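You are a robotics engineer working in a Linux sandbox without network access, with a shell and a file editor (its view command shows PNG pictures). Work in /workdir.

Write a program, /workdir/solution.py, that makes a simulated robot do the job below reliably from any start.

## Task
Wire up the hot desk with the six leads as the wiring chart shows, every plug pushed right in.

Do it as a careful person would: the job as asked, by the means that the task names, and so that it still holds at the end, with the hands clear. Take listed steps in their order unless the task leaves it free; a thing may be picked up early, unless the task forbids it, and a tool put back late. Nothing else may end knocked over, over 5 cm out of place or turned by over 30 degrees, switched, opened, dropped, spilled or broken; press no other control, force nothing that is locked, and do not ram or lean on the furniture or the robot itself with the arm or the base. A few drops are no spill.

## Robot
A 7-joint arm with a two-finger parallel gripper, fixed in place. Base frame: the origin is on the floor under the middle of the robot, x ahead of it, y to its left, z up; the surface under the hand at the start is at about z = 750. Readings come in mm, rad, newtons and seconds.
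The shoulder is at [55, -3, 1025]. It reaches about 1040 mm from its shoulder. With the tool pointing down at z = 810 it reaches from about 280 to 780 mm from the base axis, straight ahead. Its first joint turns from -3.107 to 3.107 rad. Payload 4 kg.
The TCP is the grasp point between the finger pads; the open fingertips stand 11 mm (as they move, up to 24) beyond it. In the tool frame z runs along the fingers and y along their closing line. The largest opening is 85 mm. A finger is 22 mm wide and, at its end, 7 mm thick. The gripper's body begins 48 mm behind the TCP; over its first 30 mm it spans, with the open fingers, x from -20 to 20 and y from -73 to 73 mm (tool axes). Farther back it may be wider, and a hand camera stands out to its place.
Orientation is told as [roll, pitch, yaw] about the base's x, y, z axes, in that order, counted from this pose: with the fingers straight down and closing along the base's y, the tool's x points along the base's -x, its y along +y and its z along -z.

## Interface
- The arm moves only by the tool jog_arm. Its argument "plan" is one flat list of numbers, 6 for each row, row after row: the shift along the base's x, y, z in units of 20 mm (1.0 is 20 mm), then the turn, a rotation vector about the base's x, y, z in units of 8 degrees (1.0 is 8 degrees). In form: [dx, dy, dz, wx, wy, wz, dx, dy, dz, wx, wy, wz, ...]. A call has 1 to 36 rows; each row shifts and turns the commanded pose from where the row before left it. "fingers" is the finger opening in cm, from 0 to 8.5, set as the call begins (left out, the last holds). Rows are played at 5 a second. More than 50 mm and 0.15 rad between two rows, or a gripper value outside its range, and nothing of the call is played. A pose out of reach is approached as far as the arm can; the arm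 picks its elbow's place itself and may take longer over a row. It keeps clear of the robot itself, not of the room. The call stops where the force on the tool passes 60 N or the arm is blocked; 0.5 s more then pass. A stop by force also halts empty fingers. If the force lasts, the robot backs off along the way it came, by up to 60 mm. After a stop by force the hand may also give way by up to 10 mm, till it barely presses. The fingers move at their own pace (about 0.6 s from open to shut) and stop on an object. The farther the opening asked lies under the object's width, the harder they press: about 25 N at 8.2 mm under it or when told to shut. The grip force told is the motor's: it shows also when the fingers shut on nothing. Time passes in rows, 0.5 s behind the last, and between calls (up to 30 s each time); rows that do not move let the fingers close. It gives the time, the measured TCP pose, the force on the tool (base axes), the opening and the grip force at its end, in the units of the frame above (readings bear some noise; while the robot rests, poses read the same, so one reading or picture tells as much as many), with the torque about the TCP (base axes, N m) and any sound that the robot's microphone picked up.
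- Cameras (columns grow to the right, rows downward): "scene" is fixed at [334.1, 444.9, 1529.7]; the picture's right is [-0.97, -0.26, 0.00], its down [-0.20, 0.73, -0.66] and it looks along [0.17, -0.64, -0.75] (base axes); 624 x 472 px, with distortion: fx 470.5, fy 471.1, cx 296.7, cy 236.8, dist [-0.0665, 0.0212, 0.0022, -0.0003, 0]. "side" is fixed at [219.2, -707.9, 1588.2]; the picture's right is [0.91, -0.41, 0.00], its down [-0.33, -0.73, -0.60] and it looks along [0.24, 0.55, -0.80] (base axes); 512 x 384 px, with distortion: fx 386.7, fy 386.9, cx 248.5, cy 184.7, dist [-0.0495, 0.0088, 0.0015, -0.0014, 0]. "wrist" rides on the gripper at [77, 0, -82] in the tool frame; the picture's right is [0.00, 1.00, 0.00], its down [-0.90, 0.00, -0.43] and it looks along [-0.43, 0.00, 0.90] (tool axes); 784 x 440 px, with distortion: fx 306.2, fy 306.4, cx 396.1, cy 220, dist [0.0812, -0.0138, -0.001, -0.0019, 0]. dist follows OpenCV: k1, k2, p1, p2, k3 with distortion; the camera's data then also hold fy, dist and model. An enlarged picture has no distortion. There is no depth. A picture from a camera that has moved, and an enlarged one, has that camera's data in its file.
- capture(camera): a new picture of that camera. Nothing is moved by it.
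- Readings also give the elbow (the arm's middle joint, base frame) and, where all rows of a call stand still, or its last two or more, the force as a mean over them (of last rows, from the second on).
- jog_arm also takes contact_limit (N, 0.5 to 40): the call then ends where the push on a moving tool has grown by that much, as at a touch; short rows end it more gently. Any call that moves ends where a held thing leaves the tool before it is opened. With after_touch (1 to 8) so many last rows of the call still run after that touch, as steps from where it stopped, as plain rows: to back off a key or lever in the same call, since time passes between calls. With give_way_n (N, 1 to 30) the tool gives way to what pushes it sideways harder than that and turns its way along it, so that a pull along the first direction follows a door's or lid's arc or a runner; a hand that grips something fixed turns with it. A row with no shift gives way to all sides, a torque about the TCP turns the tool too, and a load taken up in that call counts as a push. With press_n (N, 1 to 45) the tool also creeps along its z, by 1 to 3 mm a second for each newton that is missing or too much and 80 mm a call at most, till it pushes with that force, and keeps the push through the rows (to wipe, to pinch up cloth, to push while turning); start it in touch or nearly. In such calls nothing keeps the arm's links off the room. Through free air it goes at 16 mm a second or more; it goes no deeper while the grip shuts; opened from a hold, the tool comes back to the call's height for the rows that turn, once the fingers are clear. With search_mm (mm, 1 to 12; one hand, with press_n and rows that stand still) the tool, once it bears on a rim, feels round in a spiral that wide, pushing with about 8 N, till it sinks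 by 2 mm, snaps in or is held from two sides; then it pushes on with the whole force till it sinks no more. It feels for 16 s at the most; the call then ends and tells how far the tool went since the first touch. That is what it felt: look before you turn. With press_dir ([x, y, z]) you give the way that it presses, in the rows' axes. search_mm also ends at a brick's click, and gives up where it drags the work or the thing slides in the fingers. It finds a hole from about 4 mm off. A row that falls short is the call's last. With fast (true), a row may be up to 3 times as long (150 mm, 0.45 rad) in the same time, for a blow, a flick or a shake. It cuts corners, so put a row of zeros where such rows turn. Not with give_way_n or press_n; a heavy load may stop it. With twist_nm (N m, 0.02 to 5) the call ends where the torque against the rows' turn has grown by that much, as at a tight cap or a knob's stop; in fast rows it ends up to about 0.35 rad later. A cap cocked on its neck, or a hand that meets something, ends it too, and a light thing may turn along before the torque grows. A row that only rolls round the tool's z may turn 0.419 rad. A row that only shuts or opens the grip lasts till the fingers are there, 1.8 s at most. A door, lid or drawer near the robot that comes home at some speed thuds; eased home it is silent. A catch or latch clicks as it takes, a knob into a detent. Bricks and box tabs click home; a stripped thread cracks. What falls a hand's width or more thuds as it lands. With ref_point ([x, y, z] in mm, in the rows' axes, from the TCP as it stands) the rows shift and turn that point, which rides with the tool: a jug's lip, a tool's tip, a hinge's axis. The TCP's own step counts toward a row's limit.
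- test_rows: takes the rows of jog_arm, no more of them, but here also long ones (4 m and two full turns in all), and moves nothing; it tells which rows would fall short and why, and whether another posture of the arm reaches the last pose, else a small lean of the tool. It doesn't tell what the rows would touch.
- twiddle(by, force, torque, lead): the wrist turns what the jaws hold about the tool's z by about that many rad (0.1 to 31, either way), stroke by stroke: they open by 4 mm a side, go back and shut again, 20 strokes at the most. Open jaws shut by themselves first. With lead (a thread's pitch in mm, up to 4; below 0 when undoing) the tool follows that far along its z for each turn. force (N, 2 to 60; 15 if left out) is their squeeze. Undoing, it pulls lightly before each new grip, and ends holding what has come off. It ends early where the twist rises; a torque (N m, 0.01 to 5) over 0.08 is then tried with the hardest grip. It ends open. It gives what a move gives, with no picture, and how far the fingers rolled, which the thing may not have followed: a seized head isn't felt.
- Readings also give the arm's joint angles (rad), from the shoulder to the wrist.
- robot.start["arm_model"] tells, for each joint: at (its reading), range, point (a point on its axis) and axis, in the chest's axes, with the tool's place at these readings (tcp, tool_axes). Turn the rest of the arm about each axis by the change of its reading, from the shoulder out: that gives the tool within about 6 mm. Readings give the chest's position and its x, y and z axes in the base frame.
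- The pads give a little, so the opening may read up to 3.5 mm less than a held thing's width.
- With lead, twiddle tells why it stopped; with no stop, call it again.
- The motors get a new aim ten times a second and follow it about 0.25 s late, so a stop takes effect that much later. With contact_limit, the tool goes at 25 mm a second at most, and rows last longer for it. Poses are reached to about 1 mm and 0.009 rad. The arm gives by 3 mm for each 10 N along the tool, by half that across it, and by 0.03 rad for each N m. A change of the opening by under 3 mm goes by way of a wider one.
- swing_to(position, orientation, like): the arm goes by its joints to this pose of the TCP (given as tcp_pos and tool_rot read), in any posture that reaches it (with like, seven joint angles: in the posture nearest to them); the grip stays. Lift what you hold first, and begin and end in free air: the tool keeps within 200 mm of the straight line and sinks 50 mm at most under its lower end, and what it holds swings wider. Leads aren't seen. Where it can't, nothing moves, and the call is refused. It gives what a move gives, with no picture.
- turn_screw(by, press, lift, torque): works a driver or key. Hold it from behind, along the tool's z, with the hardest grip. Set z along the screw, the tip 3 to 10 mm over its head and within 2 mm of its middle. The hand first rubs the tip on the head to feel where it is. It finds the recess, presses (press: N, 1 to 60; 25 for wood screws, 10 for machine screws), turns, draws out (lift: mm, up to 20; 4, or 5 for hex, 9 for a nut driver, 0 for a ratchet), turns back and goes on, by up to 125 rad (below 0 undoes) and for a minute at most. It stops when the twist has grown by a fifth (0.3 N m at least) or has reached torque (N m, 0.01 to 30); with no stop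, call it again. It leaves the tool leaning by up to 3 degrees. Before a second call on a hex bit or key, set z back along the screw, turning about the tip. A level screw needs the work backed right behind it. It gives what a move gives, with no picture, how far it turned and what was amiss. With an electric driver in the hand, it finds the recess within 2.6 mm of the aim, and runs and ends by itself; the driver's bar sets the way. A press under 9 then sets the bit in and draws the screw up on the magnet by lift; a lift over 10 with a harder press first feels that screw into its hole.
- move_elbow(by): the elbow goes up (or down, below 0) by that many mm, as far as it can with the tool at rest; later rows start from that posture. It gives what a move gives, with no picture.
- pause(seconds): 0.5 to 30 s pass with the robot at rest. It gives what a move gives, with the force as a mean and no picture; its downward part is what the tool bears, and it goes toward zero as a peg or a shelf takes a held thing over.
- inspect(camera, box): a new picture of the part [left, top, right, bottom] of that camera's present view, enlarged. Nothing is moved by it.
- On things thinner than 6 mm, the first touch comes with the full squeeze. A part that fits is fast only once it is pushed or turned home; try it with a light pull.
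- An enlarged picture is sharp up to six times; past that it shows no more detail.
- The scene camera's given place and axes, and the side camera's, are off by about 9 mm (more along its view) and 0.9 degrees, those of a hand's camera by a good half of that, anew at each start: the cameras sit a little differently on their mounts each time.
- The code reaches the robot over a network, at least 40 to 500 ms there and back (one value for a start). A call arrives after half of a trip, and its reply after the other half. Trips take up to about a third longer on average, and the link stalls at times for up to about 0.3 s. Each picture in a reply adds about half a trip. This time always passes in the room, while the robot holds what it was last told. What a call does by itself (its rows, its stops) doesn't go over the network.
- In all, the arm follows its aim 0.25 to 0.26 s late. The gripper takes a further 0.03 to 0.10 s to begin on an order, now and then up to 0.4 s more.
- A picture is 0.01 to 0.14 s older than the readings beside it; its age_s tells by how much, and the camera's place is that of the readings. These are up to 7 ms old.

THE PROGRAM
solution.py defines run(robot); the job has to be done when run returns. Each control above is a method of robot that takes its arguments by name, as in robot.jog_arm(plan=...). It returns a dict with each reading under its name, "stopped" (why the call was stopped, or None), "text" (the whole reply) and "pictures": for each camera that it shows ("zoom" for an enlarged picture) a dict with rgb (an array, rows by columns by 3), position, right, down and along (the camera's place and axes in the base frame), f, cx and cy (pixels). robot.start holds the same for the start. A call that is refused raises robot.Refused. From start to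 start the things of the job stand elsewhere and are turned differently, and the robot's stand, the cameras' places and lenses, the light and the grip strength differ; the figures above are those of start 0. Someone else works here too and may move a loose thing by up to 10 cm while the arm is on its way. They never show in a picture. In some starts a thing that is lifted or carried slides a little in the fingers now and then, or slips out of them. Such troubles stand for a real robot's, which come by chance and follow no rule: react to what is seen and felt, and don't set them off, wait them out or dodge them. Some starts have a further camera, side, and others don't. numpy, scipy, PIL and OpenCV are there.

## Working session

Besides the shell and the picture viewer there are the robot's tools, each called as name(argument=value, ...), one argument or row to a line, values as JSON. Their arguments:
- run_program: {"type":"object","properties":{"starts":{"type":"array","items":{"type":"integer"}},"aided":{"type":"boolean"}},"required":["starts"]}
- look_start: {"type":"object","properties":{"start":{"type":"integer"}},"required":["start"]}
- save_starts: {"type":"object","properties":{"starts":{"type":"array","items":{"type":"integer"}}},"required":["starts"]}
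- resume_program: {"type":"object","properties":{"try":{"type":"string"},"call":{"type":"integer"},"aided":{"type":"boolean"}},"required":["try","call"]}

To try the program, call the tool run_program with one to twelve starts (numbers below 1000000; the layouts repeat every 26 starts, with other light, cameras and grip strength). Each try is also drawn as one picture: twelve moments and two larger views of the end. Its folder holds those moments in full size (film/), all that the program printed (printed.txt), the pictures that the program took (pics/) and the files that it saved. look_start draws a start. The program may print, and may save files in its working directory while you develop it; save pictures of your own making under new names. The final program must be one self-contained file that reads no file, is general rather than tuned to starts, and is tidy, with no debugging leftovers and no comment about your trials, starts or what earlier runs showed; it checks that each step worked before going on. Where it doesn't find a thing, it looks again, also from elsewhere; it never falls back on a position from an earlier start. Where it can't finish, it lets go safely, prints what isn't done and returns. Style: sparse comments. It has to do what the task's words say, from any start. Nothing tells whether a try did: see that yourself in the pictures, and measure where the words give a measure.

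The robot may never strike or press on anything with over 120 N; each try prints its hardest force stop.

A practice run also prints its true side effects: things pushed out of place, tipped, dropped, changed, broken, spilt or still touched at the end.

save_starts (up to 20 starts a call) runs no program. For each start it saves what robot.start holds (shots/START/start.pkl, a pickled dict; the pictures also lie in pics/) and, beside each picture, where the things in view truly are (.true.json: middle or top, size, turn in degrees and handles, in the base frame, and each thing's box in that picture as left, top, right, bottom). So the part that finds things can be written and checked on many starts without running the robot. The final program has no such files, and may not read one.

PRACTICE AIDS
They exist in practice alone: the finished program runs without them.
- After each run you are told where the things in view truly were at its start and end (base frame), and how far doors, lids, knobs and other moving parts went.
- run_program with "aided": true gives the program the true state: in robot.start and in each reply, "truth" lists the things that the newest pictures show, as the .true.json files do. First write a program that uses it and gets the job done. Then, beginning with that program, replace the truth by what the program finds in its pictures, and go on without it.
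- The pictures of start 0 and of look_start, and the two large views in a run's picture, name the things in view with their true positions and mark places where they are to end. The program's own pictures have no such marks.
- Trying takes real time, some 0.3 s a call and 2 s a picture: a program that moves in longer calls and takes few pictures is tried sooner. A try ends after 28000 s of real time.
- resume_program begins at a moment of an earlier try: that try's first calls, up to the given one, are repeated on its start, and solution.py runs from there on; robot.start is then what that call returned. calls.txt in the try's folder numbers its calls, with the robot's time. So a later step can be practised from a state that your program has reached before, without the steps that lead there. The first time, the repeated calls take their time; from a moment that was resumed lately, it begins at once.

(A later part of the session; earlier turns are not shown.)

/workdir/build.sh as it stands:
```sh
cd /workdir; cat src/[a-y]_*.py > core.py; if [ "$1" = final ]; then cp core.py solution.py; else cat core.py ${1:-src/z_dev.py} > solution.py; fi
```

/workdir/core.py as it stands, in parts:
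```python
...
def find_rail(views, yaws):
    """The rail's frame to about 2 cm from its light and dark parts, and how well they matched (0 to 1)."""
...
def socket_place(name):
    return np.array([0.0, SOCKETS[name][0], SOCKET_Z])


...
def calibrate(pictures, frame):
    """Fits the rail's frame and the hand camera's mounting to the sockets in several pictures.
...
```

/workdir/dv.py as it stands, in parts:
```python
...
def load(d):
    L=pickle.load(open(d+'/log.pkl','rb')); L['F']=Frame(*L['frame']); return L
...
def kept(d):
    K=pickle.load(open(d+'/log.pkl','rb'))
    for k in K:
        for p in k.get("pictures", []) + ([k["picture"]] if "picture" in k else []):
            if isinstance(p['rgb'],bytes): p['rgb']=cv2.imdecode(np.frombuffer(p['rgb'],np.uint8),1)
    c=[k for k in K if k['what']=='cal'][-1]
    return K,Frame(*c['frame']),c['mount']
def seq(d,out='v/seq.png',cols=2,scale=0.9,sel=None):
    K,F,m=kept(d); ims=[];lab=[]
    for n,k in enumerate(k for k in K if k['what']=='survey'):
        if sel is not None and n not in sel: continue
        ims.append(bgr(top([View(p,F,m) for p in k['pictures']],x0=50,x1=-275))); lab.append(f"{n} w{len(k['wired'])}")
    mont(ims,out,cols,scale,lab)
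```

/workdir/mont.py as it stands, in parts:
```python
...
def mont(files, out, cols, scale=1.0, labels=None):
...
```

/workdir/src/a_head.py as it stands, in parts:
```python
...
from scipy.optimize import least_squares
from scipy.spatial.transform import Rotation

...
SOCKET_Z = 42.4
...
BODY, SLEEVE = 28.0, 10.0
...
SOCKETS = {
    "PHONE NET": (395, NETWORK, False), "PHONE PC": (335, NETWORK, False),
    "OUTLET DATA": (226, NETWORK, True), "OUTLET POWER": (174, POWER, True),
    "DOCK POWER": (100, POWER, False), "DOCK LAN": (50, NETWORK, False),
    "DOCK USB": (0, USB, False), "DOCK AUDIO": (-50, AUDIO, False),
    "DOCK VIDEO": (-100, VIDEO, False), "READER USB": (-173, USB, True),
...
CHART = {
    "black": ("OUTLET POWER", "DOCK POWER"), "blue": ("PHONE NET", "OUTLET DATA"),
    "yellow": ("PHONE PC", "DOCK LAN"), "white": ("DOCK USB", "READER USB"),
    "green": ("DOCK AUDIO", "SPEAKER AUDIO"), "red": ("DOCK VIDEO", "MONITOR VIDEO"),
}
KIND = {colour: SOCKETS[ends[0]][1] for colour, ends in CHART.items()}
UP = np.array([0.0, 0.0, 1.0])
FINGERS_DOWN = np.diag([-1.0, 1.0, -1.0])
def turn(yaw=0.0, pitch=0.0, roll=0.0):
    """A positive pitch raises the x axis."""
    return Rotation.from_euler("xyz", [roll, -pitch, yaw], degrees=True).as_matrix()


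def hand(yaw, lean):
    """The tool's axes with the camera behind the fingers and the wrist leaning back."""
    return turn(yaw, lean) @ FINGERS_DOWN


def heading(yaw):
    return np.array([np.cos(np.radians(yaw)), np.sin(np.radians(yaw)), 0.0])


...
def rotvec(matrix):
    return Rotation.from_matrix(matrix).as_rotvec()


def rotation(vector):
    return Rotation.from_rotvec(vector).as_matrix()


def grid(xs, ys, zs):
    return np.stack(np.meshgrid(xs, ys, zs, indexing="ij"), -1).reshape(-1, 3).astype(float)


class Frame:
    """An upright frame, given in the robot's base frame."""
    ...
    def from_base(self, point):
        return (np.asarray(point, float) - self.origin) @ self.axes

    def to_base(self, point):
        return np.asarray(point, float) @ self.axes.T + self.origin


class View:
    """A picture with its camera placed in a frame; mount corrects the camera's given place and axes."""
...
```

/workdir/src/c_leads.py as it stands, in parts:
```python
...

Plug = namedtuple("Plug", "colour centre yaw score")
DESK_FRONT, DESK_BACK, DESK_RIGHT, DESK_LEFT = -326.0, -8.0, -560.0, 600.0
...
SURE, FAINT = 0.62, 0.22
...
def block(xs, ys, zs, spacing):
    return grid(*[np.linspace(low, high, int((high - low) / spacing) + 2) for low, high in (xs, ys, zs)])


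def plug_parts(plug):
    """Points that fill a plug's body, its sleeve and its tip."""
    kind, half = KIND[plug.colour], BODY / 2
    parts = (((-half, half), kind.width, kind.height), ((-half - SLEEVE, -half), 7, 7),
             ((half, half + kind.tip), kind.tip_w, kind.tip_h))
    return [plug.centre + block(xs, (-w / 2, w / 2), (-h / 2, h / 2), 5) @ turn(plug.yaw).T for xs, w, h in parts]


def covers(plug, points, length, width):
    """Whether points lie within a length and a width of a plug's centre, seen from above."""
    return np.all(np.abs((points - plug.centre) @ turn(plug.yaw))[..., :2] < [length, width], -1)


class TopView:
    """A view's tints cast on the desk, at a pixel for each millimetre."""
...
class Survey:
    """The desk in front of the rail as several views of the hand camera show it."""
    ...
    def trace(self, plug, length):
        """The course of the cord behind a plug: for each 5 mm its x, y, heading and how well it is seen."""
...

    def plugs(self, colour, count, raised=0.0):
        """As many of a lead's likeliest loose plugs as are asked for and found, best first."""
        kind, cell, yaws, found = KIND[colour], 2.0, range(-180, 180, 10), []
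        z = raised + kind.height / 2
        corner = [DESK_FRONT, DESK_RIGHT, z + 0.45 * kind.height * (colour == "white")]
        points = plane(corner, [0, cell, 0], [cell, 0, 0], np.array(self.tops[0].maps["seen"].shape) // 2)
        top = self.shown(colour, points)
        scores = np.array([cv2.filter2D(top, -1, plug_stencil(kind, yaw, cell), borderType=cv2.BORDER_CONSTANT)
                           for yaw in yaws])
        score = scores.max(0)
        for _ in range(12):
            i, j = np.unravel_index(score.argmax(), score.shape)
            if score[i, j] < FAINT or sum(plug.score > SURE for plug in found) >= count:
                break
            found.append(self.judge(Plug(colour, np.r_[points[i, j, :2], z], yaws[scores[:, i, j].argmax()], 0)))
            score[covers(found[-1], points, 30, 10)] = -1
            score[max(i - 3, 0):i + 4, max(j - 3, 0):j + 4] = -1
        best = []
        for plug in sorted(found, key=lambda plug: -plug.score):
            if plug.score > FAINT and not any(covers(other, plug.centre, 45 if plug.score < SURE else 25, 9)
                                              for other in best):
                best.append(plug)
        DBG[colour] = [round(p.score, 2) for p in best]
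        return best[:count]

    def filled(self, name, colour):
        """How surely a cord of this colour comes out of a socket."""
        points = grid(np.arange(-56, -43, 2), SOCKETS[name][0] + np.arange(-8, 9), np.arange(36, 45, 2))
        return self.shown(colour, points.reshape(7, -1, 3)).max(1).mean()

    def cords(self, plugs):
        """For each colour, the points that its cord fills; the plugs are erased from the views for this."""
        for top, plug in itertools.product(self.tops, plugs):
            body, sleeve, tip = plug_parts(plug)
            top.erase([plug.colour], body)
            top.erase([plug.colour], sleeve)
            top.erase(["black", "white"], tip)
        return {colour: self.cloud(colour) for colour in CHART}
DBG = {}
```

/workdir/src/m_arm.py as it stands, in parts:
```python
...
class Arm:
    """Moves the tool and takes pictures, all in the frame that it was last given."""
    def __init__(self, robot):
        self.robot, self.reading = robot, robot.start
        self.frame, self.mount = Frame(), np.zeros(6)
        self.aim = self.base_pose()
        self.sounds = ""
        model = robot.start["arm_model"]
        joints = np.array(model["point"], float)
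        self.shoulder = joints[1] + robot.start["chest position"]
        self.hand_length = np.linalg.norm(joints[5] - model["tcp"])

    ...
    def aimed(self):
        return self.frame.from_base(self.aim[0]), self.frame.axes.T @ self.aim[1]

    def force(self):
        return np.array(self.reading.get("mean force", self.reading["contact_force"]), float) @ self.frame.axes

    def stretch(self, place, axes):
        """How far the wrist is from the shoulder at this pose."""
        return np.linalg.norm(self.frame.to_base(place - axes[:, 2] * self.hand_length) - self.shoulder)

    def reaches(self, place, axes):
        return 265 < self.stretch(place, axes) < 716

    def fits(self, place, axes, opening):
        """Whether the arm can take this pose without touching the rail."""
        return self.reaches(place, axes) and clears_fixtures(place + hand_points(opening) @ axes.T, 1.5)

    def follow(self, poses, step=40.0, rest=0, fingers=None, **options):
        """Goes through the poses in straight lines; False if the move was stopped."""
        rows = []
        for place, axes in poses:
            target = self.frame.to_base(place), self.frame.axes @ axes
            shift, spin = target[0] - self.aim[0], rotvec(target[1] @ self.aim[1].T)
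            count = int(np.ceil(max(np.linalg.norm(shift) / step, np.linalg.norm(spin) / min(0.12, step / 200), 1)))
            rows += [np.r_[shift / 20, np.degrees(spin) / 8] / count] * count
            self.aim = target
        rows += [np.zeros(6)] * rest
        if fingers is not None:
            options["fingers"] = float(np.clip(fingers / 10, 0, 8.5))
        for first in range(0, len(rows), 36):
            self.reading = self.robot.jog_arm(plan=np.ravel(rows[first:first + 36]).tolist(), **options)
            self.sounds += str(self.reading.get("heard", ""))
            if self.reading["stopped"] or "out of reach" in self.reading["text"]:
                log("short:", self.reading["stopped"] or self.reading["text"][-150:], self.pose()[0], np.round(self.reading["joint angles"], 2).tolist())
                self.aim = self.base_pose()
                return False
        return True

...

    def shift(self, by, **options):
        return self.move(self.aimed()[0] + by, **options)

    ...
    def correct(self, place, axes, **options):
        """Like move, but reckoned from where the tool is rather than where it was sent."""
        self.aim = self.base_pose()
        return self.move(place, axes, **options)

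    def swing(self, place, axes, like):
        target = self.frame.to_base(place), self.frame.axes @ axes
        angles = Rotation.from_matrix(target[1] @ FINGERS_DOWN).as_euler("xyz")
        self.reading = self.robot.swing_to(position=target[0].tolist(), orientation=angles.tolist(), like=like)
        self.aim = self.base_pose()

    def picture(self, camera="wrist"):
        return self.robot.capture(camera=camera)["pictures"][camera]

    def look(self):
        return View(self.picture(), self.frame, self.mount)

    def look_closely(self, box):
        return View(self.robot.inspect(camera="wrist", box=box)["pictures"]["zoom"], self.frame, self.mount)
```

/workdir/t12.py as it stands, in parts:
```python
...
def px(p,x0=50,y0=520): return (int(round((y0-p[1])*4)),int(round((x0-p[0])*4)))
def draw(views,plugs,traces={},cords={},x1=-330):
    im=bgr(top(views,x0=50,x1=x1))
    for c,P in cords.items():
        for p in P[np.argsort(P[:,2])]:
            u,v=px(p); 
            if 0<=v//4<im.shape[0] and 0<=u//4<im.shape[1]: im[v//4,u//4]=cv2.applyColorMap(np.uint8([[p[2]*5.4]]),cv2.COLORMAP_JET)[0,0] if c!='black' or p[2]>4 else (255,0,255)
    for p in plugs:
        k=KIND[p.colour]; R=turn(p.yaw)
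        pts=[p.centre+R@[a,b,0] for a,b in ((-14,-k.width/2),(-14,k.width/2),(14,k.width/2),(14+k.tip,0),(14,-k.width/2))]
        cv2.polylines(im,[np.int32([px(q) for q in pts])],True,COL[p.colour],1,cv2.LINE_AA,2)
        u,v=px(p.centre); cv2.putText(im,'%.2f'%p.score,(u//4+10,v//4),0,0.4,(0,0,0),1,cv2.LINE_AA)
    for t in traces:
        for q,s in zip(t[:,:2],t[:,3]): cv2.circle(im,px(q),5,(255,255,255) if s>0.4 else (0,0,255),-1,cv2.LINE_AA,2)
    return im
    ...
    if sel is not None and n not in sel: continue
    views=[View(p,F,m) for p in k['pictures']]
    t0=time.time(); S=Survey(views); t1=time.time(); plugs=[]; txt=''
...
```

```bash
cd /workdir; df -h . | tail -1; python3 - <<'EOF'
s=open('t12.py').read()
s=s.replace("cv2.applyColorMap(np.uint8([[p[2]*5.4]]),cv2.COLORMAP_JET)[0,0]","LUT[int(p[2]*5.4)]").replace("def px(","LUT=cv2.applyColorMap(np.arange(256,dtype=np.uint8)[:,None],cv2.COLORMAP_JET)[:,0]\ndef px(")
open('t12.py','w').write(s)
s=open('src/c_leads.py').read()
s=s.replace("def plugs(self, colour, count, raised=0.0):","def plugs(self, colour, count):").replace("z = raised + kind.height / 2","z = kind.height / 2")
s=s.replace('Plug = namedtuple("Plug", "colour centre yaw score")','Plug = namedtuple("Plug", "colour centre yaw score course", defaults=[0.0, None])')
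s=s.replace("        return best[:count]\n","        return [plug._replace(course=self.trace(plug, 160)) for plug in best[:count]]\n")
s=s.replace("yaws[scores[:, i, j].argmax()], 0)))","yaws[scores[:, i, j].argmax()])))")
open('src/c_leads.py','w').write(s)
EOF
cat > src/d_hand.py <<'EOF'

# ---------------------------------------------------------------- the hand's shape

PAD, FINGERTIP, FINGER = 11.0, 23.7, 7.0
# x, y and z ranges of the rail, its devices, the phone, the speaker, the screen and the chart
FIXTURES = np.array([
    [[-4, 200], [-411, 461], [0, 20]], [[0, 200], [-395, 443], [0, 84]],
    [[30, 200], [277, 443], [0, 110]], [[5, 200], [380, 443], [0, 140]],
    [[0, 200], [-288, -218], [0, 150]], [[90, 200], [-570, -130], [0, 700]], [[150, 400], [-570, 600], [0, 700]],
], float)


@lru_cache(maxsize=None)
def hand_points(opening):
    """Points that fill the hand, in the tool's frame."""
    gap = opening / 2
    parts = (((-PAD, PAD), (gap, gap + FINGER), (5, FINGERTIP)), ((-13, 13), (gap, gap + 16), (-15, 5)),
             ((-16, 16), (gap, gap + 32), (-35, -15)), ((-20, 20), (0, 68), (-78, -45)),
             ((-52, 45), (0, 45), (-310, -76)), ((45, 83), (0, 45), (-100, -81)))
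    half = np.vstack([block(*part, 14) for part in parts])
    return np.vstack([half, half * [1, -1, 1]])


def clears(boxes, place, axes, opening):
    """Whether the hand keeps off these boxes and off the desk."""
    points = (place + hand_points(opening) @ axes.T)[:, None]
    inside = (points > boxes[..., 0] - 1.5) & (points < boxes[..., 1] + 1.5)
    return not inside.all(2).any() and points[..., 2].min() > -1


def pinch_pose(place, yaw, lean):
    """The tool's pose with the fingertips just over the desk and their front edge at a place on it."""
    sin, cos = np.sin(np.radians(lean)), np.cos(np.radians(lean))
    tcp = np.r_[place[:2], 0.8 + PAD * abs(sin) + FINGERTIP * cos] - heading(yaw) * (PAD * cos + FINGERTIP * sin)
    return tcp, hand(yaw, lean)


def grasp_pose(plug, lean):
    return pinch_pose(plug.centre + heading(plug.yaw) * (BODY / 2 - 4.5), plug.yaw, lean)


def room(points, half_sizes):
    """How far points keep from a rectangle round the origin, leaving out a few stray ones."""
    gaps = np.max(np.abs(points[:, :2]) - half_sizes, 1)
    return np.partition(np.r_[gaps, [99.0] * 4], 3)[3]


def finger_room(points, place, axes, opening):
    """How far points keep from the way that the fingers come down and close."""
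    return room((points - place) @ axes, [PAD, opening / 2 + FINGER])


class Hold:
    """Where a plug's centre and axes lie in the tool's frame."""

    def __init__(self, plug, place, axes):
        # the fingers centre the plug and line it up with themselves
        across = np.cross(UP, np.cross(axes[:, 1], UP))
        self.centre = (plug.centre - place) @ axes * [1, 0, 1]
        self.axes = axes.T @ turn(np.degrees(np.arctan2(-across[0], across[1])))

    def tool_pose(self, centre, yaw=0.0):
        axes = turn(yaw) @ self.axes.T
        return np.asarray(centre, float) - axes @ self.centre, axes

    def plug_centre(self, place, axes):
        return place + axes @ self.centre
EOF
cat > src/n_plan.py <<'EOF'


# ---------------------------------------------------------------- what to do next

Grip = namedtuple("Grip", "place axes width opening")
Pull = namedtuple("Pull", "grip place axes goal")
LANE, CARRY_Z, HOVER = -85.0, 68.0, 62.0
LEAD_SPAN = 335.0


def seat(name):
    """Where the centre of a plug is when it is right in."""
    return socket_place(name) - [BODY / 2, 0, 0]


def carry_path(plug, hold, name):
    """Tool poses that lift a plug over the other leads and set it before its socket."""
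    before = seat(name) - [KIND[plug.colour].tip + 5, 0, 0]
    lifted = hold.tool_pose(np.r_[plug.centre[:2], CARRY_Z], plug.yaw)
    over = hold.tool_pose(np.r_[before[:2], CARRY_Z])
    return [lifted, (np.r_[LANE, lifted[0][1:]], lifted[1]), (np.r_[LANE, over[0][1:]], over[1]), over,
            hold.tool_pose(before)]


def loop_of(colour):
    """About where a lead will hang once both its plugs are in: middle, half span and depth."""
    left, right = (SOCKETS[name][0] for name in CHART[colour])
    return (left + right) / 2, (left - right) / 2, 245 - 0.21 * (left - right)


def hindrance(colour, plug):
    """How much the finished loop of one lead would hinder the fetching of another's plug."""
    middle, half, depth = loop_of(colour)
    out = np.linspace(0, 1, 40) ** 0.6
    side = half * (1 - out ** 2.2) ** 0.7
    x, y = plug.centre[0], abs(plug.centre[1] - middle)
    distance = np.hypot(x + out * depth, y - side).min()
    travel = abs(plug.centre[1] - loop_of(plug.colour)[0])
    inside = y < np.interp(-x, out * depth, side, right=-1)
    return np.clip((45 - distance) / 27, 0, 1) + inside * (0.15 + travel / 600)


class DistanceMap:
    """How far spots on the desk are from the nearest of some points, seen from above."""

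    def __init__(self, points):
        free = np.ones((int(-DESK_FRONT), int(DESK_LEFT - DESK_RIGHT)), np.uint8)
        cells = np.clip(np.round(points[:, :2] - TopView.CORNER).astype(int), 0, np.array(free.shape) - 1)
        free[tuple(cells.T)] = 0
        crowd = cv2.boxFilter(1 - free, -1, (7, 7), normalize=False)
        self.distances = cv2.distanceTransform(free | (crowd < 3), cv2.DIST_L2, 5)

    def __call__(self, spots):
        cells = np.moveaxis(spots[..., :2] - TopView.CORNER, -1, 0)
        return map_coordinates(self.distances, cells, order=1, mode="nearest")

    def plug_room(self, kind, centres, yaws):
        """The room that the fingers would have round plugs."""
        ways = np.stack([np.cos(np.radians(yaws)), np.sin(np.radians(yaws))], -1)
        needs = ((-14, 10), (-6, 13), (4, 13), (12, 7), (BODY / 2 + kind.tip - 4, 2))
        return np.min([self(centres + ways * along) - kind.width / 2 - need for along, need in needs], 0)


class Desk:
    """What a survey found, and the ways to take hold of it."""

    def __init__(self, survey, arm, wired):
        self.arm, self.wired, self.plugs = arm, set(wired), {}
        for colour, names in CHART.items():
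            empty = [name for name in names if name not in wired]
            doubtful = [name for name in names if name in wired and survey.filled(name, colour) < 0.4]
            plugs = survey.plugs(colour, len(empty + doubtful)) if empty + doubtful else []
            come_out = doubtful[:sum(plug.score > 0.5 for plug in plugs[len(empty):])]
            self.wired -= set(come_out)
            self.plugs[colour] = plugs[:len(empty + come_out)]
        self.cords = survey.cords(sum(self.plugs.values(), []))
        seated = [[[-BODY - SLEEVE, 0], np.add(SOCKETS[name][0], [-10, 10]), [0, SOCKET_Z + 6]] for name in self.wired]
        self.boxes = np.array([*FIXTURES, *seated], float)

    def empty(self, colour):
        return [name for name in CHART[colour] if name not in self.wired]

    def all_found(self, colour):
        return len(self.plugs[colour]) == len(self.empty(colour))

    def others(self, plug):
        """For each colour, the points that are neither this plug nor the cord behind it."""
        found, kind = {}, KIND[plug.colour]
        for colour, points in self.cords.items():
            off = cKDTree(plug.course[:, :2]).query(points[:, :2])[0]
            if colour == plug.colour:
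                blur = 0 if plug.score > SURE else 14
                points = points[(off > 6 + 0.6 * points[:, 2]) & ~covers(plug, points, 20 + blur, blur * 1.3)]
            elif colour == "black":
                shadow = (off < 6) | covers(plug, points, BODY / 2 + SLEEVE, kind.width / 2 + 2.5)
                points = points[~shadow | (points[:, 2] > 7)]
            stubs = [block((-62, 0), np.add(SOCKETS[name][0], [-3, 3]), (38, 44), 4)
                     for name in CHART[colour] if name in self.wired]
            parts = [part for other in self.plugs[colour] if other is not plug for part in plug_parts(other)]
            found[colour] = np.vstack([points, *stubs, *parts])
        return found

    def fits(self, place, axes, opening):
        """Whether the hand can come down to this pose."""
        return all(self.arm.reaches(at, axes) and clears(self.boxes, at, axes, opening)
                   for at in (place, place - axes[:, 2] * HOVER / 2, place - axes[:, 2] * HOVER))

    def leans(self, plug, name):
        """The leans of the hand with which a plug can be picked up, carried and put into its socket."""
        width = KIND[plug.colour].width
        for lean in (15, 20, 10, 25, 30, 5, 35, 40, 44, 47) * int(abs(plug.yaw) < 120):
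            hold = Hold(plug, *grasp_pose(plug, lean))
            if (self.fits(*grasp_pose(plug, lean), width + 9) and self.arm.can_follow(carry_path(plug, hold, name))
                    and self.arm.reaches(*hold.tool_pose(seat(name)))
                    and clears(FIXTURES, *hold.tool_pose(seat(name)), width)):
                yield lean

    @staticmethod
    def nose_room(plug, points):
        kind = KIND[plug.colour]
        local = (points - plug.centre) @ turn(plug.yaw) - [BODY / 2 + kind.tip / 2 - 3, 0, 0]
        return room(local, [kind.tip / 2 + 3, kind.tip_w / 2])

    def grasp(self, plug, name, slack):
        """A grip with which the plug can go straight to its socket, or None. slack is how much may be brushed."""
        points, width, grips = np.vstack(list(self.others(plug).values())), KIND[plug.colour].width, []
        if plug.score < SURE - slack / 50 or self.nose_room(plug, points) < -slack:
            return None
        for rank, lean in enumerate(self.leans(plug, name)):
            for opening, price in ((width + 9, 0), (width + 6, 0.8)):
                spare = finger_room(points, *grasp_pose(plug, lean), opening)
                if spare > -slack:
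                    grips.append((min(spare, 2) - price - rank / 10, Grip(*grasp_pose(plug, lean), width, opening)))
            if grips and grips[0][0] >= 2:
                break
        return max(grips, key=lambda option: option[0], default=(0, None))[1]

    def blocks(self, plug):
        """The colours that are in the way of the fingers at a plug."""
        pose, opening = grasp_pose(plug, 15), KIND[plug.colour].width + 6
        return {colour for colour, points in self.others(plug).items()
                if min(finger_room(points, *pose, opening), self.nose_room(plug, points)) < 0}

    def order(self):
        """The unfinished leads: begun ones first, the rest so that they hinder each other least."""
        begun = [colour for colour in CHART if len(self.empty(colour)) == 1]
        rest = [colour for colour in CHART if len(self.empty(colour)) == 2]
        blocks = {colour: [self.blocks(plug) for plug in self.plugs[colour]] for colour in rest}
        cost = {(first, later): sum(hindrance(first, plug) for plug in self.plugs[later])
                + 0.8 * sum(later in colours for colours in blocks[first])
                + 2 * (self.all_found(later) and not self.all_found(first))
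                for first, later in itertools.permutations(rest, 2)}
        best = min(itertools.permutations(rest), key=lambda order: sum(map(cost.get, itertools.combinations(order, 2))))
        return begun + list(best)

    def pairs(self, colour):
        """Plugs that may go next, each with its socket, so that the lead's ends don't cross."""
        plugs, names = self.plugs[colour], self.empty(colour)
        if len(plugs) < 2:
            return list(zip(plugs, sorted(names, key=lambda name: abs(SOCKETS[name][0] - plugs[0].centre[1]))))
        leftward = np.cross(UP, heading(plugs[0].yaw) + heading(plugs[1].yaw) + heading(0) / 2)
        plugs = sorted(plugs, key=lambda plug: -plug.centre @ leftward)
        outward = [side * (SOCKETS[name][0] - plug.centre[1]) for plug, name, side in zip(plugs, names, (1, -1))]
        return [(plugs[k], names[k]) for k in np.argsort(outward)[::-1] if outward[k] >= min(max(outward), -10)]

    def handles(self, plug, points, slack):
        """Grips with room on a plug and its cord, nearest first: distance from the plug, spot, heading, grip."""
        kind, last = KIND[plug.colour], -99
        spots = [(back, plug.centre - heading(plug.yaw) * back, plug.yaw, kind.width)
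                 for back in (0, 8, 16) if plug.score > SURE]
        spots += [(22 + 5 * k, np.r_[plug.course[k, :2], 0], plug.course[k - 2:k + 3, 2].mean(), 2 * kind.cord)
                  for k in range(3, len(plug.course) - 2) if plug.course[k - 1:k + 2, 3].min() > 0.4]
        for back, spot, yaw in ((back, spot, wrap(yaw)) for back, spot, yaw, _ in spots):
            width = kind.width if back < 20 else 2 * kind.cord
            facings = [facing for facing in sorted((yaw, wrap(yaw + 180)), key=abs) if abs(facing) < 120]
            for lean, facing in itertools.product((0, 15, -15, 30, -30, 45), facings * (back >= last + 20)):
                grip = Grip(*pinch_pose(spot + heading(facing) * PAD, facing, lean), width, width + 8)
                if finger_room(points, *grip[:2], grip.opening) > 0.5 - slack and self.fits(*grip[:2], grip.opening):
                    last = back
                    yield back, spot[:2], facing, grip
                    break

    def pull(self, plug, name, slack, tried):
        """A way to drag a plug to where it can be grasped, or None. It avoids goals that were tried before."""
        kind, points = KIND[plug.colour], np.vstack(list(self.others(plug).values()))
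        anything, low = DistanceMap(points), DistanceMap(points[points[:, 2] < 14])
        ties = [socket_place(other)[:2] for other in CHART[plug.colour] if other in self.wired]
        turns = np.unique(np.clip(-plug.yaw, -np.array([0, 30, 60, 100]), [0, 30, 60, 100]))
        moves = grid(np.arange(-150, 151, 10), np.arange(-150, 151, 10), turns)
        shifts, spins, steps = moves[:, :2], moves[:, 2], np.linspace(0.125, 1, 8)
        lengths, options = np.linalg.norm(shifts, axis=1), []
        for back, spot, facing, grip in itertools.islice(self.handles(plug, points, slack), 5):
            outcomes = follow_cord(plug, spot, np.interp(back, [20, 110], [0, 1]), shifts, spins, steps)
            spare = np.min([anything.plug_room(kind, centres[-1], yaws[-1]) for centres, yaws in outcomes], 0)
            centres, yaws = np.mean([o[0] for o in outcomes], 0), np.mean([o[1][-1] for o in outcomes], 0)
            brushed = (np.clip(1 - (anything(spot + steps[:, None, None] * shifts) - 3) / 10, 0, 1).mean(0)
                       + np.clip(1 - (low(centres) - 2) / (kind.width / 2), 0, 1).mean(0)) * lengths
            goals = centres[-1]
            merit = (np.minimum(spare, 14 + 6 * len(tried)) - 0.3 * brushed - 0.03 * lengths - 0.06 * back
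                     - 0.06 * np.abs(yaws) - 0.02 * np.abs(spins) - 0.01 * np.abs(goals[:, 1] - SOCKETS[name][0])
                     - 0.3 * np.clip(goals[:, 0] + 75, 0, None) - 0.3 * np.clip(-215 - goals[:, 0], 0, None))
            for tie in ties:
                merit -= np.clip(np.linalg.norm(goals - tie, axis=1) - LEAD_SPAN, 0, None)
            for goal in tried:
                merit -= 15 * np.clip(1 - np.linalg.norm(goals - goal, axis=1) / 40, 0, 1)
            merit[(lengths < 15) | (np.abs(facing + spins) > 120) | (spot[0] + shifts[:, 0] < DESK_FRONT + 25)] = -999
            options += [(merit[k], grip, spot, moves[k], goals[k], yaws[k]) for k in np.argsort(-merit)[:150]]
        for merit, grip, spot, move, goal, yaw in sorted(options, key=lambda option: -option[0]):
            pivot, spin = np.r_[spot, 0], turn(move[2])
            place, axes = pivot + np.r_[move[:2], 0] + spin @ (grip.place - pivot), spin @ grip.axes
            moved = plug._replace(centre=np.r_[goal, plug.centre[2]], yaw=yaw)
            if (merit > -100 and self.fits(place, axes, grip.opening)
                    and (abs(yaw) >= 120 or next(self.leans(moved, name), None) is not None)):
                DBG["pull"] = dict(merit=round(merit, 1), move=move, back=np.linalg.norm(spot - plug.centre[:2]).round(), goal=goal, yaw=round(yaw))
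                return Pull(grip, place, axes, goal)
        return None

    def resting_place(self, plug, name):
        """A free spot before a socket where a held plug can be laid down."""
        points = np.vstack([points for colour, points in self.others(plug).items() if colour != plug.colour])
        spots = grid(np.arange(-170, -74, 8), SOCKETS[name][0] + np.arange(-64, 65, 8), [plug.centre[2]])
        spare = DistanceMap(points).plug_room(KIND[plug.colour], spots[:, :2], np.zeros(len(spots)))
        return spots[np.argsort(0.04 * np.linalg.norm(spots - seat(name), axis=1) - np.minimum(spare, 16))]


def follow_cord(plug, spot, slackness, shifts, spins, steps):
    """Two guesses at a plug's centres and yaws as a spot on its cord is moved: stiffly, and trailing."""
    arm = complex(*(plug.centre[:2] - spot)) + 1e-6
    hands = complex(*spot) + steps[:, None] * (shifts @ [1, 1j])
    stiff, trailing, last = np.radians(steps[:, None] * spins), [], np.full(len(shifts), complex(*plug.centre[:2]))
    for at in hands:
        trailing.append(np.angle((last - at) / arm))
        last = at + arm * np.exp(1j * trailing[-1])
    guesses = []
    for angles in (stiff, stiff + slackness * (np.array(trailing) - stiff)):
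        centres = hands + arm * np.exp(1j * angles)
        guesses.append((np.stack([centres.real, centres.imag], -1), plug.yaw + np.degrees(angles)))
    return guesses
EOF
sed -i 's/^from scipy.spatial.transform import Rotation/from scipy.spatial import cKDTree\nfrom scipy.spatial.transform import Rotation/' src/a_head.py
python3 - <<'EOF'
s=open('/workdir/src/m_arm.py').read()
old=s[s.index('    def fits('):s.index('    def follow(')]
new='''    def can_follow(self, poses):
        """Whether the arm reaches all along the straight lines between poses."""
        wrists = np.array([self.frame.to_base(place - axes[:, 2] * self.hand_length) for place, axes in poses])
        between = np.linspace(wrists[:-1], wrists[1:], 9) - self.shoulder
        return all(self.reaches(*pose) for pose in poses) and np.linalg.norm(between, axis=-1).min() > 250

'''
s=s.replace(old,new)
s=s.replace("< 716","< 722")
s=s[:s.index('    def look_closely')].rstrip()+"\n"
s=s.replace('''    def shift(self''','''    def travel(self, place, axes, **options):
        """A move through free air that is taken up again if it falls short on the way."""
        return any(self.move(place, axes, **options) for _ in range(2))

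    def settle(self, place, axes):
        """Corrects the aim until the tool really is at a pose."""
        for _ in range(4):
            at, turned = self.pose()
            miss, spin = place - at, rotvec(axes @ turned.T)
            if np.abs(miss[1:]).max() < 0.5 and np.linalg.norm(spin) < 0.012:
                break
            aim = self.aimed()
            self.move(aim[0] + 0.8 * miss, rotation(0.8 * spin) @ aim[1], rest=2)

    def shift(self''')
open('/workdir/src/m_arm.py','w').write(s)
EOF
cat > src/p_job.py <<'EOF'


# ---------------------------------------------------------------- the job

SOCKET_VIEWS = ((-110, -260, 90, -25, 25), (-110, -150, 85, 25, 25), (-90, 0, 95, 0, 0),
                (-110, 130, 85, -30, 20), (-100, 230, 90, 30, 5), (-110, 380, 85, -10, 22))
# x, z and the ys of the tool for a survey; the later ones serve for another look
SURVEYS = ((-160, 240, (350, 150, -50, -250)), (-215, 270, (430, 240, 50, -140, -330)),
           (-130, 200, (400, 240, 80, -80, -240, -360)))
# where else to try, sideways and up, when a plug's tip meets the socket's rim
NUDGES = ((0, 0), (0, 2.5), (0, -2.5), (2.3, 0), (-2.3, 0))


class Job:
    def __init__(self, robot):
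        self.robot, self.arm = robot, Arm(robot)
        self.wired = set()
        self.setbacks = {colour: 0 for colour in CHART}
        self.pulled = {colour: [] for colour in CHART}

    def take_posture(self):
        """Swings to the posture of the arm that serves the whole rail."""
        arm = self.arm
        shoulder = arm.frame.from_base(arm.shoulder)
        for distance in (470, 510, 440):
            place = np.array([-170, shoulder[1] - np.sqrt(max(distance ** 2 - (shoulder[0] + 170) ** 2, 1e4)), 230])
            x, y, _ = arm.frame.to_base(place) - arm.shoulder
            bearing = np.arctan2(y, x)
            like = [bearing + 0.3, 0.45, 0.45, 1.6, 2.7, -1.15, 0.4 - bearing + np.radians(arm.frame.yaw)]
            try:
                arm.swing(place, hand(0, 0), [float(angle) for angle in like])
            except self.robot.Refused:
                arm.move(place, hand(0, 0))
                continue
            joints = arm.reading["joint angles"]
            log("posture", np.round(joints, 2).tolist())
            if joints[1] > 0 and joints[3] > 0 and joints[4] > 1 and joints[5] < 0:
                return

    def locate_rail(self):
        """Finds the rail roughly with a fixed camera, then exactly by its sockets."""
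        arm, fixed = self.arm, [name for name in ("scene", "side") if name in self.robot.start["pictures"]]
        pictures = [self.robot.start["pictures"]["scene"]]
        for attempt in range(3):
            arm.frame, match = find_rail([View(picture, Frame()) for picture in pictures], np.arange(-75, 76, 3.0))
            self.take_posture()
            pictures = []
            for x, y, z, yaw, lean in SOCKET_VIEWS:
                place = np.array([x - 12 * attempt, y + 20 * attempt, z], float)
                while place[1] < 0 and not arm.reaches(place, hand(yaw, lean)):
                    place[1] += 10
                arm.travel(place, hand(yaw, lean), rest=3)
                pictures.append(arm.picture())
            frame, mount, agreeing = calibrate(pictures, arm.frame)
            log("cal", round(match, 2), frame.origin, round(frame.yaw, 2), mount[:3], np.degrees(mount[3:]), agreeing, "shoulder", frame.from_base(arm.shoulder))
            if agreeing >= 12:
                arm.frame, arm.mount = frame, mount
                keep("cal", frame=(*arm.frame.origin, arm.frame.yaw), mount=arm.mount, start={k: v for k, v in self.robot.start.items() if k != "pictures"})
                return True
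            arm.travel([-190, 420 - 200 * attempt, 300], hand(0, 0))
            pictures = [arm.picture(name) for name in fixed]
        return False

    def view_from(self, x, y, z):
        """A view down on the desk; the wrist leans toward the shoulder where the arm is too short."""
        arm = self.arm
        shoulder = arm.frame.from_base(arm.shoulder)
        place, side = np.array([max(x, shoulder[0] + 295), y, z], float), np.sign(y - shoulder[1])
        for inward, roll in itertools.product(range(0, 300, 20), range(0, 31, 5)):
            pose = place - [0, side * inward, 0], turn(roll=side * roll) @ FINGERS_DOWN
            if arm.stretch(*pose) < 700:
                break
        arm.travel(*pose, rest=3, fingers=85)
        return arm.look()

    def survey(self, kind=0):
        x, z, ys = SURVEYS[kind]
        views = [self.view_from(x, y, z) for y in (ys if self.arm.pose()[0][1] > 50 else ys[::-1])]
        keep("survey", pictures=[v.picture for v in views], wired=set(self.wired), call=COUNT[0])
        desk = Desk(Survey(views), self.arm, self.wired)
        if desk.wired != self.wired: log("CAME OUT", self.wired - desk.wired)
        log("survey", sum(k["what"] == "survey" for k in KEPT) - 1, *[f"{c}:" + str([(int(p.centre[0]), int(p.centre[1]), int(p.yaw), round(p.score, 2)) for p in P]).replace(" ", "") for c, P in desk.plugs.items() if desk.empty(c)])
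        self.wired = set(desk.wired)
        return desk

    def take(self, grip):
        """Brings the fingers down and closes them; whether they hold something of the right width."""
        arm, along = self.arm, grip.axes[:, 2]
        if not arm.travel(grip.place - along * HOVER, grip.axes, rest=1, fingers=grip.opening):
            return False
        on_cord = grip.width < 6
        arm.move(grip.place - along * 16, step=12, rest=2, contact_limit=8)
        arm.correct(grip.place - UP * 0.8 * on_cord, grip.axes, step=3, rest=1, contact_limit=5)
        miss = arm.pose()[0] - grip.place
        if miss[2] > 3:
            log("landed high", miss)
            return False
        arm.shift(np.zeros(3), rest=3, fingers=0)
        log("take err", miss, "open", arm.reading["opening"], "of", grip.width, arm.force())
        return self.holds(grip)

    def holds(self, grip):
        excess = self.arm.reading["opening"] - grip.width
        return -3 < excess < 4 and self.arm.reading["opening"] > 1 if grip.width < 6 else abs(excess) < 1.2

    def let_go(self, opening):
        """Opens the fingers and draws them straight out and up."""
        arm = self.arm
        arm.grip(opening)
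        place, axes = arm.aimed()
        out = place - axes[:, 2] * max(25, 85 - place[2])
        arm.move(out, step=12)
        arm.move([min(out[0], LANE), out[1], max(out[2], 130)])

    def drag(self, pull):
        """Drags a plug into the open, by its body or its cord."""
        arm = self.arm
        if self.take(pull.grip):
            arm.shift(UP * 1.5)
            arm.move(pull.place + UP * 1.5, pull.axes, step=5, rest=1, contact_limit=7)
            log("dragged", arm.pose()[0] - pull.place, arm.reading["opening"], arm.force())
            arm.shift(-UP * 1.5)
        self.let_go(pull.grip.opening)

    def push_in(self, hold, grip, name):
        """Pushes a held plug home from just before its socket; whether it snapped in."""
        arm, tip = self.arm, SOCKETS[name][1].tip
        for left, up in NUDGES:
            before = hold.tool_pose(seat(name) + [-tip - 5, left, up])
            if left or up:
                arm.correct(*before, step=8, rest=2)
            arm.settle(*before)
            if not self.holds(grip):
                return False
            arm.sounds = ""
            arm.shift([tip + 13, 0, 0], step=1.5, rest=1, contact_limit=22)
            log("push", name, (left, up), "at", hold.plug_centre(*arm.pose()) - seat(name), arm.force(), repr(arm.sounds), np.round(arm.reading["joint angles"], 1).tolist())
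            if "snap" in arm.sounds:
                return True
            arm.move(*before, step=8)
        return False

    def lay_down(self, desk, plug, hold, name):
        arm = self.arm
        for spot in desk.resting_place(plug, name):
            path = [hold.tool_pose(np.r_[spot[:2], z]) for z in (CARRY_Z, spot[2] + 12, spot[2] + 1)]
            if arm.can_follow(path):
                arm.shift([-8, 0, CARRY_Z - hold.plug_centre(*arm.aimed())[2]])
                arm.follow(path[:2], step=16)
                arm.move(*path[2], step=4, contact_limit=5)
                return

    def plug_in(self, desk, plug, grip, name):
        """Takes a plug to its socket. One that doesn't go in is laid down for a fresh grip."""
        arm, done = self.arm, False
        if self.take(grip):
            hold = Hold(plug, *arm.pose())
            carried = arm.follow(carry_path(plug, hold, name), step=20, rest=2)
            done = carried and self.push_in(hold, grip, name)
            if not done and arm.reading["opening"] > 2:
                self.lay_down(desk, plug, hold, name)
        self.let_go(grip.opening)
        return done

    def work_on(self, desk, colour, slack):
        """Does the next thing for a lead; False if there is no way at present."""
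        pairs, pulled = desk.pairs(colour), self.pulled[colour]
        stubborn = self.setbacks[colour] >= 2 * (len(pulled) + 1)
        for plug, name in pairs * (not stubborn or slack > 0):
            grip = desk.grasp(plug, name, slack + 2 * max(len(pulled) - 1, 0))
            if grip:
                log("PLUG", colour, plug.centre[:2], round(plug.yaw), name, "lean", round(np.degrees(np.arccos(-grip.axes[2, 2]))), "opening", grip.opening, "slack", slack)
                if self.plug_in(desk, plug, grip, name):
                    self.wired.add(name)
                    self.setbacks[colour], self.pulled[colour] = 0, []
                else:
                    log("SETBACK")
                    self.setbacks[colour] += 1
                return True
        for plug, name in pairs:
            pull = desk.pull(plug, name, slack, pulled)
            if pull:
                log("PULL", colour, plug.centre[:2], round(plug.yaw), desk.blocks(plug), DBG["pull"], "slack", slack)
                pulled.append(pull.goal)
                self.drag(pull)
                return True
        return False

    def wire(self):
        looks = 0
        for _ in range(45):
            desk = self.survey(looks % len(SURVEYS))
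            order = desk.order()
            if not order:
                return
            log("order", order, "looks", looks)
            if not desk.all_found(order[0]) and looks < len(SURVEYS) - 1:
                looks += 1
                continue
            order.sort(key=lambda colour: (self.setbacks[colour] + len(self.pulled[colour])) // 4)
            if any(self.work_on(desk, colour, slack) for slack in (0, 3, 8, 20) for colour in order):
                looks = 0
            elif looks >= 2 * len(SURVEYS):
                return
            else:
                looks += 1
EOF
cat > src/z_dev.py <<'EOF'


import pickle, time
np.set_printoptions(precision=1, suppress=True, linewidth=200, legacy="1.25")
KEPT, LINES, COUNT, SPENT = [], [], [0], {}
def log(*a):
    LINES.append(f"[{COUNT[0]}] " + " ".join(str(x) for x in a))
def keep(what, **k):
    KEPT.append(dict(what=what, **k))
def run(robot):
    last = [robot.start]
    for name in ("jog_arm", "capture", "inspect", "swing_to", "pause", "move_elbow"):
        def wrapped(f=getattr(robot, name), name=name, **k):
            t = time.time(); r = f(**k); COUNT[0] += 1; last[0] = r
            SPENT[name] = round(SPENT.get(name, 0) + time.time() - t, 1)
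            return r
        setattr(robot, name, wrapped)
    job, t0 = Job(robot), time.time()
    try:
        if job.locate_rail():
            job.wire()
    finally:
        log("wired", len(job.wired), "pulls", sum("PULL" in l for l in LINES), "setbacks", sum("SETBACK" in l for l in LINES), "out", sum("CAME" in l for l in LINES), "real", round(time.time() - t0), SPENT, "t", last[0].get("t"))
        open("log.txt", "w").write("\n".join(LINES))
        for k in KEPT:
            for p in k.get("pictures", []) + ([k["picture"]] if "picture" in k else []):
                if not isinstance(p["rgb"], bytes): p["rgb"] = cv2.imencode(".png", p["rgb"])[1].tobytes()
        pickle.dump(KEPT, open("log.pkl", "wb"))
        print(LINES[-1])
EOF
bash build.sh
cat > t15.py <<'EOF'
import sys
from dv import *
from t12 import draw,px
core.log=lambda *a:None
class R: start=pickle.load(open('shots/0/start.pkl','rb'))
def desk_of(K,F,m,k):
    arm=Arm(R); arm.frame=F
    c=[q for q in K if q['what']=='cal'][-1]
    if 'start' in c:
        class R2: start=c['start']
        arm=Arm(R2); arm.frame=F
    views=[View(p,F,m) for p in k['pictures']]
    return views,Desk(Survey(views),arm,k['wired'])
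if __name__=='__main__':
  d=sys.argv[1]; sel=eval(sys.argv[2]) if len(sys.argv)>2 else None
  K,F,m=kept(d); ims=[];lab=[]
  for n,k in enumerate(k for k in K if k['what']=='survey'):
    if sel is not None and n not in sel: continue
    t0=time.time(); views,D=desk_of(K,F,m,k); t1=time.time()
    order=D.order(); t2=time.time()
    print(n,order,np.round([t1-t0,t2-t1],1))
    im=draw(views,sum(D.plugs.values(),[]),[],D.cords)
    for c in order:
        names=D.empty(c)
        for p in D.plugs[c]:
            name=min(names,key=lambda s:abs(SOCKETS[s][0]-p.centre[1]))
            g=D.grasp(p,name,0)
            if g is None:
                t0=time.time(); q=D.pull(p,name,0,[])
                print('   ',c,p.centre[:2],round(p.yaw),round(p.score,2),D.blocks(p),list(D.leans(p,name))[:2],q and DBG['pull'],round(time.time()-t0,1))
                if q:
                    a=q.grip.place+q.grip.axes[:,2]*23; b=q.place+q.axes[:,2]*23
                    cv2.arrowedLine(im,px(a),px(b),(255,255,255),1,cv2.LINE_AA,2)
                    cv2.line(im,px(q.goal-heading(DBG['pull']['yaw'])[:2]*14),px(q.goal+heading(DBG['pull']['yaw'])[:2]*24),(0,140,255),3,cv2.LINE_AA,2)
    ims.append(im); lab.append(str(n))
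  mont(ims,'v/seq.png',2,1.0,lab)
EOF
python3 t15.py runs/015_start7 "[0,2,3,4,5,6,9,10]"
```

```text
/dev/vda        252G  2.1G   80G   3% /
0 ['black', 'blue', 'yellow', 'green', 'red', 'white'] [4.3 0.3]
    blue [-154.7  130.8] 32 0.87 {'black'} [15, 20] {'merit': np.float64(8.7), 'move': array([-20., -20., -30.]), 'back': np.float64(37.0), 'goal': array([-169.5,   94.7]), 'yaw': 5} 0.2
    red [-192.7 -105.6] -22 0.79 {'green'} [15, 20] {'merit': np.float64(3.6), 'move': array([ 30. , -40. ,  21.5]), 'back': np.float64(37.0), 'goal': array([-160.5, -129.2]), 'yaw': 4} 0.1
2 ['blue', 'yellow', 'green', 'red', 'white'] [3.2 0.2]
    red [-192.8 -105.7] -22 0.8 {'green'} [15, 20] {'merit': np.float64(3.7), 'move': array([ 30. , -40. ,  21.5]), 'back': np.float64(37.0), 'goal': array([-160.5, -129.3]), 'yaw': 4} 0.1
3 ['blue', 'green', 'white', 'red', 'yellow'] [3.6 0.1]
    blue [-22.9  78.7] -53 0.77 {'black'} [] {'merit': np.float64(-4.8), 'move': array([-70., -50.,  53.]), 'back': np.float64(47.0), 'goal': array([-75.3,  68.5]), 'yaw': 2} 0.3
    red [-91.8 115.5] -62 0.83 {'black'} [15, 20] None 0.4
4 ['blue', 'red', 'yellow', 'green', 'white'] [3.4 0.2]
    blue [-103.     2.7] -68 0.78 {'red'} [15, 20] {'merit': np.float64(-17.2), 'move': array([-80.,  50.,  60.]), 'back': np.float64(121.0), 'goal': array([-117.1,  104.3]), 'yaw': -27} 0.6
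    white [ -80.4 -345.4] 10 0.78 {'red'} [20, 25] {'merit': np.float64(11.0), 'move': array([-20., -20., -10.]), 'back': np.float64(0.0), 'goal': array([-100.4, -365.4]), 'yaw': 0} 0.3
    white [ -93.4 -282.7] 10 0.55 {'red'} [20, 25] {'merit': np.float64(7.6), 'move': array([-50., -10., -10.]), 'back': np.float64(37.0), 'goal': array([-142.7, -298.5]), 'yaw': 1} 0.4
5 ['blue', 'green', 'red', 'yellow', 'white'] [3.8 0.1]
    blue [-95.    5.9] -84 0.82 {'red'} [15, 20] {'merit': np.float64(-16.7), 'move': array([-90. , 130. ,  84.5]), 'back': np.float64(132.0), 'goal': array([-110.8,  211. ]), 'yaw': -34} 0.4
    red [-111.    36.3] 84 0.77 {'blue'} [15, 20] {'merit': np.float64(-8.7), 'move': array([-80., -40., -60.]), 'back': np.float64(62.0), 'goal': array([-144.9,  -37.8]), 'yaw': 29} 0.5
    white [ -80.5 -345.9] 8 0.72 {'red'} [20, 25] {'merit': np.float64(10.6), 'move': array([-20. , -20. ,  -8.5]), 'back': np.float64(8.0), 'goal': array([-100.5, -367.1]), 'yaw': 0} 0.3
    white [ -92.6 -282.7] 10 0.62 {'red'} [20, 25] {'merit': np.float64(4.6), 'move': array([-60., -20., -10.]), 'back': np.float64(37.0), 'goal': array([-151.9, -308.2]), 'yaw': 1} 0.4
6 ['blue', 'red', 'yellow', 'white'] [2.2 0.1]
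    blue [-32.7 166. ] -16 0.83 {'black'} [] {'merit': np.float64(-7.0), 'move': array([-80., -90.,   0.]), 'back': np.float64(112.0), 'goal': array([-113.2,  115.2]), 'yaw': 5} 0.3
    white [ -80.5 -345.8] 10 0.6 {'red'} [20, 25] {'merit': np.float64(6.8), 'move': array([-40., -30., -10.]), 'back': np.float64(52.0), 'goal': array([-119.9, -380.8]), 'yaw': 4} 0.2
9 ['black', 'blue', 'yellow', 'white'] [2.2 0.1]
    white [ -80.3 -345.7] 8 0.59 {'red'} [20, 25] {'merit': np.float64(8.4), 'move': array([-30. , -20. ,  -8.5]), 'back': np.float64(37.0), 'goal': array([-109.7, -369.9]), 'yaw': 2} 0.2
10 ['black', 'yellow', 'white'] [2.4 0.1]
    white [ -80.4 -345.9] 7 0.6 {'red'} [20, 25] {'merit': np.float64(8.5), 'move': array([-30., -20.,  -7.]), 'back': np.float64(37.0), 'goal': array([-109.9, -369.1]), 'yaw': 2} 0.3
```

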